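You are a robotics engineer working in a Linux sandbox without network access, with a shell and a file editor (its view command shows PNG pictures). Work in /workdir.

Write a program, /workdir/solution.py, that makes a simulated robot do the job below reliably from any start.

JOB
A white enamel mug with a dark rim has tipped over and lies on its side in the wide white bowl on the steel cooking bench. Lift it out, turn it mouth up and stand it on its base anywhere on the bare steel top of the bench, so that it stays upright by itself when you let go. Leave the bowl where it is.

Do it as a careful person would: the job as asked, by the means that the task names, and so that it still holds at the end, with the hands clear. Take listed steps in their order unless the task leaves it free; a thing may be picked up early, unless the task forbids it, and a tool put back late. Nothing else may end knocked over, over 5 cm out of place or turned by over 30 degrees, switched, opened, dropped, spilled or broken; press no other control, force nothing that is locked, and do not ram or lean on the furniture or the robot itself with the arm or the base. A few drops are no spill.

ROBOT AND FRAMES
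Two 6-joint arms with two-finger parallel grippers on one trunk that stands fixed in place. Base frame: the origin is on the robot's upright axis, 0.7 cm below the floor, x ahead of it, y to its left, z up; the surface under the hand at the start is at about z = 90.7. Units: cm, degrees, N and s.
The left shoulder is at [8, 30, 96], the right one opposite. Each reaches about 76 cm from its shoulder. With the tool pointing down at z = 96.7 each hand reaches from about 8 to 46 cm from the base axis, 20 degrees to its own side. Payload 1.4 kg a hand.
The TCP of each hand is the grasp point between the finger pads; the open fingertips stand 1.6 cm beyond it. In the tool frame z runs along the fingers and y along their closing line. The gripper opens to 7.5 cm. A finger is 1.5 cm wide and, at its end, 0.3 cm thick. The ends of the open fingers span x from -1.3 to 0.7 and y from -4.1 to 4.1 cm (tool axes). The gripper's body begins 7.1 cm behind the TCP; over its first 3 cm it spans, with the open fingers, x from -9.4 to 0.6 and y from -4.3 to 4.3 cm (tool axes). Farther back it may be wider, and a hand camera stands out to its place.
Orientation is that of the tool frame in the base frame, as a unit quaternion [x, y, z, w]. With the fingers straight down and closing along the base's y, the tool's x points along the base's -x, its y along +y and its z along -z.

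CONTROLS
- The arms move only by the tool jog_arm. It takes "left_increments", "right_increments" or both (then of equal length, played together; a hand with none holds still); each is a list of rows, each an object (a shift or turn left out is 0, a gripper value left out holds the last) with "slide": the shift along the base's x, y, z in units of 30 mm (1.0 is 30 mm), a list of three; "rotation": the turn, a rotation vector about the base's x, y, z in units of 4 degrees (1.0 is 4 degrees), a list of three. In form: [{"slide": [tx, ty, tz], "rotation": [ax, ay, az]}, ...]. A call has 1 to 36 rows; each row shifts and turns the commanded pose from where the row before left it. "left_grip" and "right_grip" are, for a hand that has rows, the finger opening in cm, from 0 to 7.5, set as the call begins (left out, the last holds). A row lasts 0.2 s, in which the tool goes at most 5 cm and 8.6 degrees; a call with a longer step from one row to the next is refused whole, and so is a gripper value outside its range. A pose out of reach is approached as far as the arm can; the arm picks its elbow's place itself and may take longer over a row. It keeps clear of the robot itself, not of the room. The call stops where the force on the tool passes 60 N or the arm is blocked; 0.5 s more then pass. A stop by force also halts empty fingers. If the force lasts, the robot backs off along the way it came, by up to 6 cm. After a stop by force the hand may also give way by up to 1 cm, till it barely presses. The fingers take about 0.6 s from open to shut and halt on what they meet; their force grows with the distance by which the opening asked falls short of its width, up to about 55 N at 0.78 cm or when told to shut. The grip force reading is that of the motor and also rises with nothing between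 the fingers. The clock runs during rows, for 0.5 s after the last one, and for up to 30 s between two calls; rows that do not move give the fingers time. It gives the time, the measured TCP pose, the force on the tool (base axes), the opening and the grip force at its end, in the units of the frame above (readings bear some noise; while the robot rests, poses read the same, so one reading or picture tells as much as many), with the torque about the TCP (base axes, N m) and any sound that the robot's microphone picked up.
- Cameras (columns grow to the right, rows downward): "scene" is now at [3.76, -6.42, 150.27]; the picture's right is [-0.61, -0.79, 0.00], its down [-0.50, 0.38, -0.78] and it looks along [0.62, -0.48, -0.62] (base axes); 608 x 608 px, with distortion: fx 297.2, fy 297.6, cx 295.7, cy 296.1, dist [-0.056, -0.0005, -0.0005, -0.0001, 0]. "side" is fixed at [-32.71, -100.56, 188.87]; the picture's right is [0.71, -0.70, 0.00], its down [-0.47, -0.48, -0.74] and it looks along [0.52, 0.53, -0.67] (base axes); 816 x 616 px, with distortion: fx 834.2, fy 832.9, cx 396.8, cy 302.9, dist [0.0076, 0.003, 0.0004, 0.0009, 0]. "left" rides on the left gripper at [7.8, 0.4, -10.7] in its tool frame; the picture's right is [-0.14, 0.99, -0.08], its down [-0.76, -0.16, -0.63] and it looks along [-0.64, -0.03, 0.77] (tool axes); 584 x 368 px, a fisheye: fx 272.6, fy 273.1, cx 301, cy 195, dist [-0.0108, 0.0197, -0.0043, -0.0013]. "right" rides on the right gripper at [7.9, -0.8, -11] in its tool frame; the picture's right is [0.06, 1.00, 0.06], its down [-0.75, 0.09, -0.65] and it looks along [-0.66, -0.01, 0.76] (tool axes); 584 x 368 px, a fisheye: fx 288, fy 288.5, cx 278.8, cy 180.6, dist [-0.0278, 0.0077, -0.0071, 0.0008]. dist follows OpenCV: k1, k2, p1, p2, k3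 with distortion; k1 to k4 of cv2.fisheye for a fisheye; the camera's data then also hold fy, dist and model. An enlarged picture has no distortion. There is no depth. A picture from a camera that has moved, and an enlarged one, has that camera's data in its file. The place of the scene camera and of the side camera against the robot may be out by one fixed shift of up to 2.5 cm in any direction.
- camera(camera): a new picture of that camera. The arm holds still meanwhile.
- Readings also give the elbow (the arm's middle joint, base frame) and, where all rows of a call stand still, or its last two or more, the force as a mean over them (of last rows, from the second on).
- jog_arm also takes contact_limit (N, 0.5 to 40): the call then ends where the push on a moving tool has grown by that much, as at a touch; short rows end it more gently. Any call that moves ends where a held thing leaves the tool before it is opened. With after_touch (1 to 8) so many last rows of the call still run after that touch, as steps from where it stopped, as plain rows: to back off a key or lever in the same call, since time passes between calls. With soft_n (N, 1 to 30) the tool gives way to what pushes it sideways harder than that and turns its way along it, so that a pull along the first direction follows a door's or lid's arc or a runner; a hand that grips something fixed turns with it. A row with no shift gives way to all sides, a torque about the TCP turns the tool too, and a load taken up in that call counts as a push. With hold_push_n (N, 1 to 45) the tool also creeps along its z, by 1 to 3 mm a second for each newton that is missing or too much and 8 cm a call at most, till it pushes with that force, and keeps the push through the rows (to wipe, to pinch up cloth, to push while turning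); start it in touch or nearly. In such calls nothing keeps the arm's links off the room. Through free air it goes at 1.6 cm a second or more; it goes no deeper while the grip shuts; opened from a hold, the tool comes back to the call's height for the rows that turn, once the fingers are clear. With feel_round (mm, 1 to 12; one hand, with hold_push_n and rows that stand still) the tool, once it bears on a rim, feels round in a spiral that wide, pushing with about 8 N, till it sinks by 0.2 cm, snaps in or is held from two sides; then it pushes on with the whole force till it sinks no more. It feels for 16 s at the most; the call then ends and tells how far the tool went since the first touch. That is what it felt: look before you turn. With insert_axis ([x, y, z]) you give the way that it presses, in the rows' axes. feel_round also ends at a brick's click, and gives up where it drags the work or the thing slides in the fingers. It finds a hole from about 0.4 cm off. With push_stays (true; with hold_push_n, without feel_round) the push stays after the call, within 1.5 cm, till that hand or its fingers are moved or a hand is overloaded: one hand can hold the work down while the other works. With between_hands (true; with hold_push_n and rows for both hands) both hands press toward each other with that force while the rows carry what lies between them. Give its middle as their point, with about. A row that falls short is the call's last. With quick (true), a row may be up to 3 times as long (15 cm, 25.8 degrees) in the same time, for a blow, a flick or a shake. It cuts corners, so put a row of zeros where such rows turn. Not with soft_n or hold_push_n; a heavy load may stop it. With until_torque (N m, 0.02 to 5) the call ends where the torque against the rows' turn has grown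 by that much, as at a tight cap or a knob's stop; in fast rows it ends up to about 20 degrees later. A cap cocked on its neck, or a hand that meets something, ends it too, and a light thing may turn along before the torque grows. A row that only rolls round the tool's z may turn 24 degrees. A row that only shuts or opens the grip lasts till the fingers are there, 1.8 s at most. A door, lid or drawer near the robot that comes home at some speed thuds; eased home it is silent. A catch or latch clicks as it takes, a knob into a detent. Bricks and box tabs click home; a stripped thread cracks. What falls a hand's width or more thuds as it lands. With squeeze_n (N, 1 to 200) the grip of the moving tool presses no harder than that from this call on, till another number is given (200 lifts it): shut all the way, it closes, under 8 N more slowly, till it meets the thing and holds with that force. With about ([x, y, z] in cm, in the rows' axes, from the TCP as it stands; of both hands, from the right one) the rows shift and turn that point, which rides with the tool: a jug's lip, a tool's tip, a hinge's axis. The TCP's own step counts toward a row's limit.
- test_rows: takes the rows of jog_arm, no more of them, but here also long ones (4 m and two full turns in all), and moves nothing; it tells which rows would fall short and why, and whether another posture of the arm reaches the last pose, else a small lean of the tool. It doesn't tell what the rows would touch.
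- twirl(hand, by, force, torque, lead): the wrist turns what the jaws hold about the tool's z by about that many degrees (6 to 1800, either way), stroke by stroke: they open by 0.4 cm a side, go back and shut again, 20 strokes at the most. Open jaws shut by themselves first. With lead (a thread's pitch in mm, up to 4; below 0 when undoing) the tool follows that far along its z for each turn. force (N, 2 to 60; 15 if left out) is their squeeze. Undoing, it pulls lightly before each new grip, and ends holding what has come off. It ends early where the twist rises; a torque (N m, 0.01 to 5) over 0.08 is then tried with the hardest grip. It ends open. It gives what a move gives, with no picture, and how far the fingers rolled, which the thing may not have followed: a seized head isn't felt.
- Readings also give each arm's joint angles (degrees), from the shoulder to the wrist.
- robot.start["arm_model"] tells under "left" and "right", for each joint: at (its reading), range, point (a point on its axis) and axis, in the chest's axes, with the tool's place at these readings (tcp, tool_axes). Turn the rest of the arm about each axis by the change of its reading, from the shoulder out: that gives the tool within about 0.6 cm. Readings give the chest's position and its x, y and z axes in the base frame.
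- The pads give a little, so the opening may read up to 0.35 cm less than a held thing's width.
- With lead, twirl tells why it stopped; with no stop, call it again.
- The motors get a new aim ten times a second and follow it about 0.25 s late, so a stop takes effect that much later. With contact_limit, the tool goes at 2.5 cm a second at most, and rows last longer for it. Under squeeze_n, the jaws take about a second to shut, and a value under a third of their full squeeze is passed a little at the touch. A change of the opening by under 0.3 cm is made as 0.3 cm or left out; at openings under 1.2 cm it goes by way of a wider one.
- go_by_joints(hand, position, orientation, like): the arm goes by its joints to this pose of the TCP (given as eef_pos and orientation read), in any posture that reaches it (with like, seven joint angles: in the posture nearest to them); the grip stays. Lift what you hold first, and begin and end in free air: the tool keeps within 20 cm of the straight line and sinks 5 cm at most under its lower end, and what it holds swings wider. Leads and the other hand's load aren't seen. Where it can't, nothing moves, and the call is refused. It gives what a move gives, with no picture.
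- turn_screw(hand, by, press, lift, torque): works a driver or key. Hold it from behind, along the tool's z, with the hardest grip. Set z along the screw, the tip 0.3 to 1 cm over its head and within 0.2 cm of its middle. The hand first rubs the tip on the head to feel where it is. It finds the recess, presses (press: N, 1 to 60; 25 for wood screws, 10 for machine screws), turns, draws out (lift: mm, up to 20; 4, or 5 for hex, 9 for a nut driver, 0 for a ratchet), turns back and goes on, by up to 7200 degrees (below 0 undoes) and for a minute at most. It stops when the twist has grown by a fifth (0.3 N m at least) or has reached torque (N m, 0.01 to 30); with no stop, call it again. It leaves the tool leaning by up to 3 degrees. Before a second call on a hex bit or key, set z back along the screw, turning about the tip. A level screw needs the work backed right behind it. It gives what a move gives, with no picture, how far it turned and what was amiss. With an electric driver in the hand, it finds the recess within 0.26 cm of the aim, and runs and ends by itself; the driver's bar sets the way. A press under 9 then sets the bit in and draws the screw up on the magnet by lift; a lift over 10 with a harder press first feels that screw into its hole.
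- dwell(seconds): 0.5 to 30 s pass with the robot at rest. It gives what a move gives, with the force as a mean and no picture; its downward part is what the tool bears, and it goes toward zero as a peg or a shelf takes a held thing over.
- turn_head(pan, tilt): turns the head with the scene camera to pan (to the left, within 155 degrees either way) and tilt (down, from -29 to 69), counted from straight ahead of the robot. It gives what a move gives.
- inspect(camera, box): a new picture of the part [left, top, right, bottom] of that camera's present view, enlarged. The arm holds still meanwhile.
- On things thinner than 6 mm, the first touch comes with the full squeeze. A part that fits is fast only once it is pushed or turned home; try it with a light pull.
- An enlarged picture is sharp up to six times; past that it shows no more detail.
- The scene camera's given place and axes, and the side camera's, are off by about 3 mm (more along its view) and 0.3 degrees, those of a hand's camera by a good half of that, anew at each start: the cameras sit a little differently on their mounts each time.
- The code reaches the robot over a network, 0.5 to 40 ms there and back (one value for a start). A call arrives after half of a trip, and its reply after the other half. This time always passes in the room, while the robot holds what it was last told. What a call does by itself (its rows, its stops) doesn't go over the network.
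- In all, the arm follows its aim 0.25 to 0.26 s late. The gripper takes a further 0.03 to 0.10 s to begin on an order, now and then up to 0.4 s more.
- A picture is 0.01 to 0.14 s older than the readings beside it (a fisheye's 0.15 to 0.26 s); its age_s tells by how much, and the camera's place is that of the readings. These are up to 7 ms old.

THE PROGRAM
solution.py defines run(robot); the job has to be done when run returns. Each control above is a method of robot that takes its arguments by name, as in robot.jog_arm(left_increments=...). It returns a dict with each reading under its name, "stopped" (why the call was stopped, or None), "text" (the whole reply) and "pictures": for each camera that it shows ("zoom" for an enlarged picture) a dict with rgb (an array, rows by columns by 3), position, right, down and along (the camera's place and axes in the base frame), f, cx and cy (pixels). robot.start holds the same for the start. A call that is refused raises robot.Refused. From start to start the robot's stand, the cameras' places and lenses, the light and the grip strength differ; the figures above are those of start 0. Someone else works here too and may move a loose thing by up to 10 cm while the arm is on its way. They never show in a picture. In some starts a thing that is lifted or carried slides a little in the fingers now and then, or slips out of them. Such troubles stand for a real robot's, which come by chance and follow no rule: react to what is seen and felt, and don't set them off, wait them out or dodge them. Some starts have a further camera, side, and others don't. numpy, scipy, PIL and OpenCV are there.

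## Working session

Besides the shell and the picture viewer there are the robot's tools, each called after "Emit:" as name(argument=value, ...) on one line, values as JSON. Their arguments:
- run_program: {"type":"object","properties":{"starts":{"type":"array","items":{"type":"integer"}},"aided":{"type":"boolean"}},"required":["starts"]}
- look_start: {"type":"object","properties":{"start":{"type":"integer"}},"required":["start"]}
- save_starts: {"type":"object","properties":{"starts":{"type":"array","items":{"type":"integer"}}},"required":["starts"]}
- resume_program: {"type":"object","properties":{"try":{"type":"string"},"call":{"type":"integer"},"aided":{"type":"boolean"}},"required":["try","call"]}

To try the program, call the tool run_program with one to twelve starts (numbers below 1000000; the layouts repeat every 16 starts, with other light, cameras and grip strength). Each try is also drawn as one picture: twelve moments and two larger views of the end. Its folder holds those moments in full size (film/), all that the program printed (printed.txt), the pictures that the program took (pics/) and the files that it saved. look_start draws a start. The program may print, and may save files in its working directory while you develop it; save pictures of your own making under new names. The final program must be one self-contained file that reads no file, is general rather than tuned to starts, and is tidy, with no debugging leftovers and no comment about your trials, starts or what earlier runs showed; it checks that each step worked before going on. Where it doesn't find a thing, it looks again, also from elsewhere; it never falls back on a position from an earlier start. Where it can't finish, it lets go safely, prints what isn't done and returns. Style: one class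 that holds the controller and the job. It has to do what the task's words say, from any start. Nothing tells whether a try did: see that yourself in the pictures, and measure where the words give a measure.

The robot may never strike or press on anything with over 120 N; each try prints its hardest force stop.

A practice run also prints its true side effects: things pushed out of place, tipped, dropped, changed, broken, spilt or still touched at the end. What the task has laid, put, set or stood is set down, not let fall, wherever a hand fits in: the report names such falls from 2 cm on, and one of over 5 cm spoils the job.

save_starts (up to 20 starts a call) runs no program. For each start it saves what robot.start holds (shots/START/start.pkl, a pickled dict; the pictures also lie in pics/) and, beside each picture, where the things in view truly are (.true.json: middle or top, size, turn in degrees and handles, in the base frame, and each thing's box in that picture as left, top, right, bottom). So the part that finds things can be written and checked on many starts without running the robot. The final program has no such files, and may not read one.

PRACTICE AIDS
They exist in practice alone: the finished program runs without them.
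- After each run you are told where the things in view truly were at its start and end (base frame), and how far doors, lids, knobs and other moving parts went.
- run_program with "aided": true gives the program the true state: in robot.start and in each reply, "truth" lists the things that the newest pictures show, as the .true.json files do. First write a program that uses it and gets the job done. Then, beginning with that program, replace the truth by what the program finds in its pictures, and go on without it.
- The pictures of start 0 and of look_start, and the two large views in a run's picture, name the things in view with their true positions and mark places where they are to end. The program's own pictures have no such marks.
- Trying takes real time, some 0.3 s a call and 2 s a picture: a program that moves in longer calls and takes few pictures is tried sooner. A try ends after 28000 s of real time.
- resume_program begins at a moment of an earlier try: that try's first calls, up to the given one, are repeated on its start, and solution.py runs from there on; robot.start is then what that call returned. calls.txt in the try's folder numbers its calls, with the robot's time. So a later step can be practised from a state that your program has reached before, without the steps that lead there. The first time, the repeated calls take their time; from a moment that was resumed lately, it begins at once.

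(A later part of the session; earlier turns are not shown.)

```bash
        ratio = body[:2] @ bowl_per_radius[:2] / (bowl_per_radius[:2] @ bowl_per_radius[:2])
        if np.linalg.norm((top - guess)[:2]) < 3:
            radius = 0.35 * radius + 0.65 * BOWL_RADIUS / ratio
            size = radius * ratio
        self.radius = radius
        self.mug = eye + per_radius * radius, mug[1]
        self.bowl = eye + (bowl_per_radius - UP * BOWL_PROFILE[-1, 1]) * size, size
        self.bench_z = self.bowl[0][2]
        return True

    def track_bowl(self, picture):
        """Follow the bowl if it has been shifted; gives the shift."""
        foot, size = self.bowl
        top = foot + UP * size * BOWL_PROFILE[-1, 1]
        rings = self.find_rings(picture, top, 26, 0.25, [size])
        moved = rings[0][0] - top if rings and rings[0][2] > 0.33 else np.zeros(3)
        self.bowl = foot + moved, size
        return moved

    def find_edge(self, picture):
        """The bench's front edge is the first long straight line in front of the bowl."""
        foot = self.bowl[0]
        light = self.log_colours(picture, 0.3).mean(2)
        along, inward = np.arange(-36, 36.1, 0.5), np.arange(-32, -2, 0.125)

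        def lines(heading):
            way = self.turn(UP * heading)[:, 0]
            grid = foot + along[:, None] * np.cross(way, UP) + inward[:, None, None] * way
            values, inside = self.sample(picture, light, grid)
            slope = np.gradient(values, axis=0)
            slope = np.clip(slope - ndimage.median_filter(slope, (15, 1)), -0.08, 0.08) * inside
            sharp = ndimage.maximum_filter1d(np.abs(ndimage.uniform_filter1d(slope, 21, 1)), 3, 0)
            return np.median(sharp, 1), way

        heading = self.bearing(foot)
        for steps in (np.arange(-55, 55, 1.0), np.arange(-1.4, 1.5, 0.2)):
            heading = max(heading + steps, key=lambda h: np.sum(lines(h)[0]**2))
        strength, way = lines(heading)
        strong = np.flatnonzero(strength > max(0.02, 0.35 * strength.max()))
        if len(strong):
            self.edge = foot + way * (inward[strong[-1]] + 0.3), way
        return len(strong) > 0

    def on_bench(self, along, inward):
        origin, way = self.edge
        return origin + np.multiply.outer(along, np.cross(way, UP)) + np.multiply.outer(inward, way)

    def inward(self, points):
        return (points - self.edge[0]) @ self.edge[1]

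    def look_up(self, chart, points):
        along = (points - self.edge[0]) @ np.cross(self.edge[1], UP)
        rows = np.clip(np.rint((self.inward(points) - MAP_INWARD[0]) / CELL), 0, len(MAP_INWARD) - 1)
        columns = np.clip(np.rint((along - MAP_ALONG[0]) / CELL), 0, len(MAP_ALONG) - 1)
        return chart[rows.astype(int), columns.astype(int)]

    def hidden_by(self, points, centres, radii):
        """Which points lie in line with any of these spheres, seen from the scene camera."""
        eye = self.scene["position"]
        lines, hidden = self.unit(points - eye), np.zeros(points.shape[:-1], bool)
        for centre, radius in zip(centres - eye, radii):
            hidden |= lines @ centre > np.sqrt(max(centre @ centre - radius**2, 0))
        return hidden

    def map_bench(self, picture):
        """Chart the bare steel: smooth, grey and reached from the front edge without crossing a line."""
        along, inward = np.meshgrid(MAP_ALONG, MAP_INWARD)
        grid = self.on_bench(along, inward)
        colours, inside = self.sample(picture, self.log_colours(picture, 0.9), grid)
        light = colours.mean(2)
        tint = cv2.GaussianBlur(colours - light[..., None], (0, 0), 1.5)
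        grey = np.median(tint[inside & (inward > 1) & (inward < 8)], 0)
        marked = (np.hypot(*np.gradient(light)) > 0.05) | (np.linalg.norm(tint - grey, axis=-1) > 0.12)
        marked &= inward > 1.5
        _, labels, stats, _ = cv2.connectedComponentsWithStats(marked.astype(np.uint8))
        marked &= stats[labels, cv2.CC_STAT_AREA] >= 25

        foot, size = self.bowl
        known = np.array([foot + UP * size * 0.8, self.body_middle(self.mug)])
        mirrored = known - 2 * np.outer(known[:, 2] - self.bench_z, UP)
        explained = self.hidden_by(grid, np.r_[known, mirrored], [size + 1.2, 2 * self.radius] * 2)
        unseen = ~inside
        for hand in HANDS:
            position, rotation = self.pose(hand)
            centres, radii = self.spheres(hand, position[None], rotation[None], self.gap(hand))
            unseen |= self.hidden_by(grid, centres[0], radii + 3)
        things = np.maximum.accumulate(marked & ~explained & ~unseen, 0) | (~inside & (inward > 15))
        self.clutter = (ndimage.distance_transform_edt(~things) - ndimage.distance_transform_edt(things)) * CELL
        self.steel = ndimage.distance_transform_edt(~things & ~(unseen & (inward > 6))) * CELL

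    def look_at_bench(self):
        return self.zoom(self.edge[0] + self.edge[1] * 13 if self.edge else self.bowl[0], 48)

    def search_places(self):
        """Where to look for the mug: where it was, in anything like a bowl, then all over the bench."""
        if self.mug:
            self.face(self.bearing(self.mug[0]))
            yield np.r_[self.mug[0][:2], self.bench_z + 6], 16
        first = self.bearing(self.bowl[0]) if self.bowl else self.robot.start["head pan, tilt"][0]
        for pan in first + np.array([0, 50, -50] + ([] if self.bowl else [100, -100])):
            self.face(pan)
            for place in self.bowl_candidates():
                yield place, 14
        for pan in first + np.array([0, 20, -20, 40, -40]):
            self.face(pan)
            for distance in (58, 88):
                yield self.turn(UP * pan)[:, 0] * distance + UP * (self.bench_z + 5), 19

    def survey(self):
        """With the arms out of the way, find the mug, the bowl and the free steel."""
        for hand in HANDS:
            self.fold(hand)
        for place, half in self.search_places():
            rims = self.find_rim(self.zoom(place, half), place, 1.6 * half)
            mug = self.sight_mug(rims[0][0][0]) if rims else None
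            if mug is None:
                continue
            self.face(self.bearing(mug[0]))
            mug = self.track(self.zoom(mug[0], 13), mug, 8, 15, 13) or mug
            if self.radius:
                self.mug = mug
            elif not self.measure(mug):
                continue
            picture = self.look_at_bench()
            self.track_bowl(picture)
            if self.edge or self.find_edge(picture):
                self.map_bench(picture)
                return True
        return False

    # ------------------------------------------------------------------ planning

    def to_bowl(self, points):
        """Distance of points from the bowl's shell."""
        foot, size = self.bowl
        d = points - foot
        flat = np.stack([np.hypot(d[..., 0], d[..., 1]), d[..., 2]], -1)
        nearest = np.inf
        for a, b in zip(BOWL_PROFILE * size, BOWL_PROFILE[1:] * size):
            t = np.clip((flat - a) @ (b - a) / ((b - a) @ (b - a)), 0, 1)
            nearest = np.minimum(nearest, np.linalg.norm(flat - a - t[..., None] * (b - a), axis=-1))
        return nearest - 0.15

    def to_clutter(self, points):
        """Distance of points from the other things, which may be taller the deeper in they are."""
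        beside, height = self.look_up(self.clutter, points), points[..., 2] - self.bench_z
        return np.minimum(np.maximum(beside, height - 9), np.maximum(beside + 7, height - 25))

    def leeway(self, hand, poses, gap):
        """For each pose of the empty hand: room to the arm's limits, and clearance from the room."""
        position, rotation = (np.array(part) for part in zip(*poses))
        centres, radii = self.spheres(hand, position, rotation, gap)
        centres = centres - self.bias
        bench = np.maximum(centres[..., 2] - self.bench_z, -self.inward(centres))
        clear = np.min([bench, self.to_bowl(centres), self.to_clutter(centres)], 0) - radii
        return self.inverse(hand, position, rotation)[1], clear.min(1)

    @staticmethod
    def shortfall(value, wanted):
        return np.maximum(wanted - value, 0)**2

    def pinch(self, mug, grasp):
        """The hand's pose on the rim, its way in, and the mug once it has swung into the grip.

        A grasp is: where round the rim from the top, which finger is outside, the fingers'
        lean along the rim, and their dive toward the outside of the wall.
        """
        (middle, axis), (around, side, lean, dive) = mug, grasp
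        top = UP if axis[2] < 0.93 else self.edge[1]
        outward = self.turn(axis * around) @ self.unit(top - axis * (axis @ top))
        on_rim = middle + outward * (self.radius - 0.3)
        tip = self.turn(np.cross(axis, outward) * dive)
        deeper, y = tip @ -axis, side * tip @ outward
        z = self.turn(-y * lean) @ deeper
        rotation = np.c_[np.cross(y, z), y, z]
        position = on_rim + rotation @ [0.4, 0, 1.0] + tip @ outward * np.sin(np.radians(dive)) - deeper * dive / 100
        way_in = self.unit(z + deeper - axis)
        return (position, rotation), way_in, (on_rim + tip @ (middle - on_rim), -deeper)

    def in_grip(self, grasp):
        """Where a grasp leaves the mug in the hand's frame."""
        _, side, lean, _ = grasp
        return np.array([-0.4, -side * (self.radius - 0.4), -1.0]), self.turn([0, lean, 0]) @ -UP

    @staticmethod
    def open_gap(grasp):
        return 3.0 + grasp[3] / 35

    def viewpoint(self, pose):
        """Where the hand's camera has the whole rim in view ahead of a pinch."""
        return pose[0] - 9.5 * pose[1][:, 2] + 2 * UP, pose[1]

    def holding_at(self, held, body, rotation):
        """The tool position that has the middle of the held mug's body at a place."""
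        return body + self.bias - rotation @ self.body_middle(held)

    def safe_height(self, places):
        """How high the middle of the mug has to be at these places, however it is turned."""
        foot, size = self.bowl
        reach = self.radius * HANDLE_REACH
        beside = np.linalg.norm((places - foot)[..., :2], axis=-1) - size - reach
        over_bowl = size * BOWL_PROFILE[-1, 1] - 3 * np.maximum(beside - 0.5, 0)
        over_things = 9 - 3 * np.maximum(self.look_up(self.clutter, places) - self.radius - 1, 0)
        return self.bench_z + 1.35 * self.radius + 2.5 + np.maximum(np.maximum(over_bowl, over_things), 0)

    def carry_path(self, held, body, rotation, spot, upright, early):
        """Poses that lift the mug, turn it and bring it over the spot, above the bench all the way."""
        t = np.linspace(0, 1, 17)
        places = body + t[:, None] * (spot - body)
        places[:, 2] = self.safe_height(places)
        turned = np.minimum(t / early, 1)
        rotations = self.turn(turned[:, None] * self.turn_between(rotation, upright)) @ rotation
        return list(zip(self.holding_at(held, places, rotations), rotations))

    def spots(self):
        """Places of bare steel that the mug can stand on, with a cost for a tight fit."""
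        places = self.on_bench(*np.meshgrid(np.arange(-40, 40.1, 2), np.arange(6, 30, 1.0))).reshape(-1, 3)
        foot, size = self.bowl
        to_edge = self.inward(places) - self.radius
        to_things = self.look_up(self.steel, places) - self.radius
        to_bowl = np.linalg.norm(places - foot, axis=1) - size - self.radius * HANDLE_REACH
        cost = self.shortfall(to_edge, 5) + self.shortfall(to_things, 5) + self.shortfall(to_bowl, 5.5)
        fits = (to_edge > 1.5) & (to_things > 2.5) & (to_bowl > 2.5)
        fits &= ~self.hidden_by(places, [foot + UP * size * 0.8], [size + self.radius])
        return places[fits], cost[fits]

    def plan_carry(self, hand, held, body, rotation, spots, tries):
        """The cheapest way to stand the held mug down: (cost, spot, path), or None."""
        places, tight = spots
        uprights = self.turn(np.outer(np.arange(-130, 131, 10), UP)) @ self.swing(rotation @ held[1], UP) @ rotation
        where, how = (k.ravel() for k in np.indices((len(places), len(uprights))))
        standing = self.holding_at(held, places[where] + UP * self.radius * MUG_HEIGHT / 2, uprights[how])
        joints, room = self.inverse(hand, standing + 3 * UP, uprights[how])
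        twist = np.linalg.norm(self.turn_between(rotation, uprights), axis=1)[how]
        cost = (tight[where] + self.shortfall(room, 4) + np.linalg.norm(places - body, axis=1)[where] / 10
                + (twist / 90)**2 + (joints[:, 4] / 50)**2 + 1000 * (room < 0.5))
        plans = []
        for k in np.argsort(cost)[:tries]:
            if cost[k] >= min([1000] + [plan[0] for plan in plans]):
                break
            spot, upright = places[where[k]], uprights[how[k]]
            centres, radii = self.spheres(hand, standing[k][None] + 4 * UP, upright[None], 1)
            ring = self.circle(spot + UP * (self.radius * MUG_HEIGHT + 4), UP, self.radius, 12)
            unseen = self.hidden_by(ring, centres[0] - self.bias, np.maximum(radii, 1)).mean()
            for early in (0.5, 0.75, 1.0):
                path = self.carry_path(held, body, rotation, spot, upright, early)
                room, clear = self.leeway(hand, path + [(standing[k], upright)], RELEASE_GAP)
                if room.min() > 0.3 and clear.min() > 1.5:
                    plans.append((cost[k] + self.shortfall(room.min(), 2.5) + self.shortfall(clear.min(), 4)
                                  + 6 * unseen**2 + early, spot, path))
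        return min(plans, key=lambda plan: plan[0], default=None)

    def plan_grasp(self, tried):
        """The hand and the grasp that best reach the mug and can then stand it down, or None."""
        self.bias = np.zeros(3)
        arounds = range(-180, 180, 30) if self.mug[1][2] > 0.75 else (0, 15, -15, 30, -30)
        body, spots, options = self.body_middle(self.mug), self.spots(), []
        for hand, around, side, lean in product(HANDS, arounds, (1, -1), (5, 20, 30, 37, 44, 50, 55)):
            dives = []
            for dive in range(0, 43, 6):
                grasp = around, side, lean, dive
                pose, way_in, _ = self.pinch(self.mug, grasp)
                poses = [(pose[0] - d * way_in, pose[1]) for d in (0, 2, 4.5)] + [self.viewpoint(pose)]
                room, clear = self.leeway(hand, poses, self.open_gap(grasp))
                if room.min() > 0.8 and clear.min() > 0.5:
                    dives.append((self.shortfall(room.min(), 4) + 4 * self.shortfall(clear.min(), 2.2)
                                  + (dive / 18)**2 + ((lean - 22) / 14)**2 + (around / 30)**2 * (len(arounds) == 5)
                                  + 4 * tried.count((hand, around, side)), hand, grasp, pose))
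            options += sorted(dives, key=lambda option: option[0])[:1]
        best_cost, best = np.inf, None
        for cost, hand, grasp, pose in sorted(options, key=lambda option: option[0]):
            if cost + 3 >= best_cost:
                break
            carry = self.plan_carry(hand, self.in_grip(grasp), body, pose[1], spots, 12)
            if carry and cost + carry[0] < best_cost:
                best_cost, best = cost + carry[0], (hand, grasp)
        return best

    # ------------------------------------------------------------------ the steps

    def reach_rim(self, grasp):
        """Guide the open fingers astride the rim by the hand's camera; gives the mug as it sees it."""
        pose = self.pinch(self.mug, grasp)[0]
        if not self.travel(self.hand, self.joints_of(self.hand, self.viewpoint(pose)), grip=7.5):
            return None
        mug = self.track(self.picture(self.hand), self.mug, 7, 20)
        for standoff, tolerance in ((4.5, 0.5), (0.0, 0.3)):
            for look in range(5):
                if mug is None:
                    return None
                (position, rotation), way_in, _ = self.pinch(mug, grasp)
                target = position - standoff * way_in
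                miss = np.linalg.norm(target - self.pose(self.hand)[0])
                if miss < tolerance or look == 4:
                    break
                if not self.steer((target, rotation), 1.2 if standoff else 0.7, grip=self.open_gap(grasp)):
                    return None
                seen = self.track(self.picture(self.hand), mug, 2.5, 15)
                mug = seen or (None if standoff else mug)
            if miss > 1.2:
                return None
        self.bias = mug[0] - self.mug[0]
        return mug

    def grip_mug(self, mug, grasp):
        """Pinch lightly, rise while the mug swings into line with the fingers, then grip hard."""
        self.shift(np.zeros(3), 1, grip=0, squeeze_n=8)
        self.held = self.in_grip(grasp)
        if self.gap(self.hand) > 0.15:
            position, rotation = self.pose(self.hand)
            centred = self.body_middle(mug) - rotation @ self.body_middle(self.held)
            self.shift(centred + 3 * UP - position, 0.5)
        self.shift(np.zeros(3), 1, grip=0, squeeze_n=200)
        return self.check_hold()

    def check_hold(self):
        """Tell whether the wall is between the fingers, and see how the mug sits in them."""
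        if self.gap(self.hand) < 0.15:
            self.held = None
            return False
        position, rotation = self.pose(self.hand)
        seen = self.track(self.picture(self.hand), self.carried(), 3, 35)
        if seen:
            self.held = (seen[0] - position) @ rotation, seen[1] @ rotation
        middle, axis = self.carried()
        self.mug = middle - self.bias, axis
        return True

    def carried(self):
        """The held mug by the hand's readings."""
        position, rotation = self.pose(self.hand)
        return position + rotation @ self.held[0], rotation @ self.held[1]

    def lift(self):
        body = self.body_middle(self.mug)
        self.shift(UP * max(self.safe_height(body) - body[2], 0), 1.2)
        return self.check_hold()

    def carry(self):
        """Turn the mug mouth up on the way to a free spot; gives the spot."""
        plan = self.plan_carry(self.hand, self.held, self.body_middle(self.mug), self.command[self.hand][1],
                               self.spots(), 150)
        if plan is None:
            return None
        _, spot, path = plan
        arrived = self.move(self.hand, path, 1.8)
        return spot if self.check_hold() and arrived else None

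    def level(self, spot):
        """Bring the mug plumb over the spot, by the scene camera where it has a view."""
        for _ in range(3):
            self.face(self.bearing(spot))
            seen = self.track(self.zoom(self.mug[0], 13), self.mug, 6, 20, 18)
            if seen:
                self.bias, self.mug = self.carried()[0] - seen[0], seen
            body, (position, rotation) = self.body_middle(self.mug), self.command[self.hand]
            step = (spot - body) * [1, 1, 0]
            if np.linalg.norm(step) < 1 and self.angle(self.mug[1], UP) < 2.5:
                break
            shares = np.linspace(1, 0, 11)[:, None]
            turns = self.turn(shares * self.turn_between(np.eye(3), self.swing(self.mug[1], UP)))
            arm = rotation @ self.body_middle(self.held)
            positions, rotations = position + shares * step + arm - turns @ arm, turns @ rotation
            k = np.argmax(np.r_[self.inverse(self.hand, positions, rotations)[1][:-1] > 0.3, True])
            self.move(self.hand, [(positions[k], rotations[k])], 1)
            if not self.check_hold():
                return False
        return True

    def lower(self):
        """Sink in small steps until the bench bears the mug and the hand no longer follows."""
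        lags = []
        height = self.body_middle(self.mug)[2] - self.radius * MUG_HEIGHT / 2 - self.bench_z
        for _ in range(int((height + 7) / 0.5)):
            self.shift(-0.5 * UP, 0.6)
            if self.gap(self.hand) < 0.15:
                return False
            lags.append(self.pose(self.hand)[0][2] - self.command[self.hand][0][2])
            if lags[-1] > 2.4 or (len(lags) > 3 and lags[-1] > 1.4 and lags[-1] - lags[-4] > 0.85):
                self.shift(UP * (lags[-1] - 0.8), 0.6)
                return self.check_hold()
        return False

    def let_go(self):
        """Open, and draw the fingers out of the mouth and up."""
        self.shift(np.zeros(3), 1, grip=max(RELEASE_GAP, min(self.gap(self.hand), 7.5)))
        self.held = None
        position, rotation = self.command[self.hand]
        out = position + 4.5 * self.unit(self.mug[1] - rotation[:, 2])
        self.move(self.hand, [(out, rotation), (out - 4 * rotation[:, 2] + UP, rotation)], 1)

    def stands_on_steel(self):
        middle, axis = self.mug
        return (self.angle(axis, UP) < 7 and abs(middle[2] - self.radius * MUG_HEIGHT - self.bench_z) < 2.5
                and min(self.inward(middle), self.look_up(self.clutter, middle)) > self.radius
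                and np.linalg.norm((middle - self.bowl[0])[:2]) > self.bowl[1] + self.radius)

    def stand_mug(self, grasp):
        """One go at the whole job; tells whether the mug was set down by the hand."""
        mug = self.reach_rim(grasp)
        spot = self.carry() if mug and self.grip_mug(mug, grasp) and self.lift() else None
        placed = spot is not None and self.level(spot) and self.lower()
        if not placed and self.held and self.check_hold():
            self.lower()
        self.let_go()
        return placed

    def work(self):
        """Gives what is left undone, or None."""
        tried, placed = [], False
        while True:
            if not self.survey():
                return "the mug, the bowl or the bench could not be seen"
            if placed and self.stands_on_steel():
                return None
            plan = self.plan_grasp(tried) if len(tried) < ATTEMPTS else None
            if plan is None:
                return None if self.stands_on_steel() else "the mug does not stand on the bare steel"
            self.hand, grasp = plan
            tried.append((self.hand, *grasp[:2]))
            placed = self.stand_mug(grasp)

    def run(self):
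        undone = self.work()
        print(f"Not done: {undone}." if undone else "The mug stands upright on the bare steel.")


def run(robot):
    MugJob(robot).run()
E
cat > dev.py <<'E'


# ---- development harness
import pickle as _pk, time as _tm, traceback as _tb
def _fmt(v):
    if isinstance(v,np.ndarray): return 'R' if v.ndim>1 else '['+' '.join('%.2f'%x for x in v[:8])+']'
    if isinstance(v,dict): return 'pic'
    if isinstance(v,(tuple,list)): return '('+','.join(_fmt(x) for x in v)+')' if len(v)<6 else 'list%d'%len(v)
    if isinstance(v,float): return '%.2f'%v
    return str(v)
class _Log:
    def __init__(s,robot,F): s.r=robot;s.L=[('start',{},robot.start)];s.start=robot.start;s.Refused=robot.Refused;s.F=F
    def __getattr__(s,n):
        def f(**k):
            o=getattr(s.r,n)(**k);s.L.append((n,k,o))
            x=[l for l in o['text'].split('\n') if any(w in l for w in('reach','sound','hear','stopped','short'))]
            if x or o['stopped']: print('   !!',len(s.L)-1,n,o['stopped'],x,file=s.F,flush=True)
            return o
        return f
def _trace(job,log,F,states):
    for name in 'survey measure sight_mug track track_bowl find_edge plan_grasp reach_rim grip_mug check_hold lift carry level lower let_go stands_on_steel stand_mug move fold spin_mug recheck_bench'.split():
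        if not hasattr(job,name): continue
        def wrap(fn,name=name):
            def g(*a,**k):
                t=_tm.process_time();r=fn(*a,**k);x=''
                if name=='move':
                    h=a[0];p=job.pose(h);x='at %s err %s q %s gap %.2f gf %.0f F %s'%(_fmt(p[0]),_fmt(p[0]-job.command[h][0]),job.joints_of(h,p).round().astype(int),job.gap(h),job.reading[h+'_gripper_force'],job.reading[h+'_wrist_force'])
                if name=='survey' and r: x='mug %s r %.2f bowl %s edge %s'%(_fmt(job.mug),job.radius,_fmt(job.bowl),_fmt(job.edge))
                if name=='check_hold': x='held %s bias %s'%(_fmt(job.held),_fmt(job.bias))
                if name in('survey','lift'): states.append({k:v for k,v in job.__dict__.items() if not callable(v) and k!='robot'}|{'reading':dict(job.reading),'command':dict(job.command)})
                if name in('survey','plan_grasp'): x+=' cpu %.1f'%(_tm.process_time()-t)
                print(len(log.L)-1,'t%.0f'%job.reading['time_s'],name,_fmt(r),x,file=F,flush=True);return r
            return g
        setattr(job,name,wrap(getattr(job,name)))
def run(robot):
    F=open('out.txt','w');log=_Log(robot,F);job=MugJob(log);states=[];_trace(job,log,F,states)
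    if '_hook' in globals(): _hook(job)
    try: job.run()
    except Exception: print(_tb.format_exc(),file=F,flush=True);raise
    finally: _pk.dump(log.L,open('log.pkl','wb'));_pk.dump(states,open('states.pkl','wb'))
E
cat > plantest.py <<'E'
import sys,time
from util import *;from kin import mugpose
import core;from core import *
np.set_printoptions(precision=1,suppress=True,linewidth=200)
class Fake: pass
def make(i):
    f=Fake();f.start=start(i);j=MugJob(f);t=truth(i)
    c,a,hx,r,h,_=mugpose(t['enamel mug']);j.radius=r*1.01;j.mug=c-a*.15,a
    b=t['cooking bench top'];ya=np.radians(b['yaw']);ex=np.array([np.cos(ya),np.sin(ya),0]);ey=np.cross(UP,ex);o=np.array(b['top'])-31.3*ey
    j.bench_z=o[2];B=np.r_[t['noodle bowl']['centre'][:2],o[2]];j.bowl=B,9.45;u0=(B-o)@ex;j.edge=o+ex*u0,ey
    U,V=np.meshgrid(MAP_ALONG+u0,MAP_INWARD);th=((U<-14)&(V>20))|((U>4.5)&(V>17.5))|(V>48)
    j.clutter=(ndimage.distance_transform_edt(~th)-ndimage.distance_transform_edt(th))*CELL;j.steel=np.maximum(j.clutter,0);j.scene=f.start['pictures']['scene']
    return j
if __name__=='__main__':
  for i in sorted(map(int,sys.argv[1:] or os.listdir('shots'))):
    if not os.path.exists(f'shots/{i}/start.pkl'): continue
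    j=make(i);t=time.time();pl=j.plan_grasp([]);t=time.time()-t
    if not pl: print(i,'NONE');continue
    h,g=pl;pose=j.pinch(j.mug,g)[0];room,cl=j.leeway(h,[pose,j.viewpoint(pose)],j.open_gap(g))
    c,spot,path=j.plan_carry(h,j.in_grip(g),j.body_middle(j.mug),pose[1],j.spots(),150);r2,c2=j.leeway(h,path,3)
    print(i,h,g,'room',room,'clr %.1f'%cl[0],'q',j.joints_of(h,pose).round()[3:],'carry %.1f u %.0f v %.0f room %.1f/%.1f clr %.1f'%(c,(spot-j.edge[0])@np.cross(j.edge[1],UP),j.inward(spot),r2.min(),r2[-1],c2.min()),j.joints_of(h,path[-1]).round()[3:],'%.0fs'%t)
E
python3 plantest.py 0 1 2 3 5 7 8 9 10 11 23 30 35 39
```

```text
0 right (15, -1, 30, 18) room [14.  12.7] clr 2.1 q [ 17.  27. -62.] carry 4.2 u 22 v 9 room 2.8/7.6 clr 4.2 [ 58. -18. -33.] 1s
1 left (-15, 1, 44, 18) room [8.7 8.6] clr 2.1 q [13. 10. 82.] carry 6.2 u -28 v 9 room 1.9/3.3 clr 7.8 [42.  0.  0.] 1s
2 left (-15, 1, 50, 36) room [ 8.3 10.2] clr 1.6 q [16.  8. 73.] carry 8.7 u -22 v 9 room 0.4/5.9 clr 7.2 [34. 22. 19.] 1s
3 NONE
5 left (-15, 1, 37, 6) room [8.5 8.5] clr 2.4 q [ 1. -0. 84.] carry 4.6 u 22 v 9 room 4.1/8.8 clr 4.0 [45. -2. -3.] 1s
7 NONE
8 left (15, 1, 37, 24) room [6.7 2.1] clr 0.5 q [22. 59. 91.] carry 7.3 u -22 v 10 room 1.1/3.1 clr 6.8 [54.  9. 12.] 2s
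9 right (0, -1, 30, 6) room [12.4 12.3] clr 2.6 q [ -3.  11. -66.] carry 4.9 u 22 v 9 room 3.2/7.8 clr 5.0 [ 57. -15. -28.] 1s
10 left (0, -1, 20, 24) room [7.1 5.1] clr 1.8 q [ 12. -19. -89.] carry 5.6 u -28 v 9 room 2.5/3.5 clr 4.2 [ 71.  -7. -21.] 1s
11 left (0, 1, 37, 6) room [7.7 6.3] clr 2.7 q [ 2. 33. 87.] carry 6.0 u -24 v 9 room 2.6/2.9 clr 9.5 [53.  0.  0.] 1s
23 left (0, 1, 20, 24) room [7.  5.3] clr 1.7 q [12. 20. 90.] carry 4.8 u 24 v 9 room 2.9/4.3 clr 4.5 [ 71.  -4. -10.] 1s
30 left (0, -1, 20, 12) room [6.4 4.4] clr 2.0 q [  1. -21. -91.] carry 6.8 u -28 v 9 room 2.4/2.4 clr 5.0 [ 77.  -8. -22.] 1s
35 NONE
39 NONE
```

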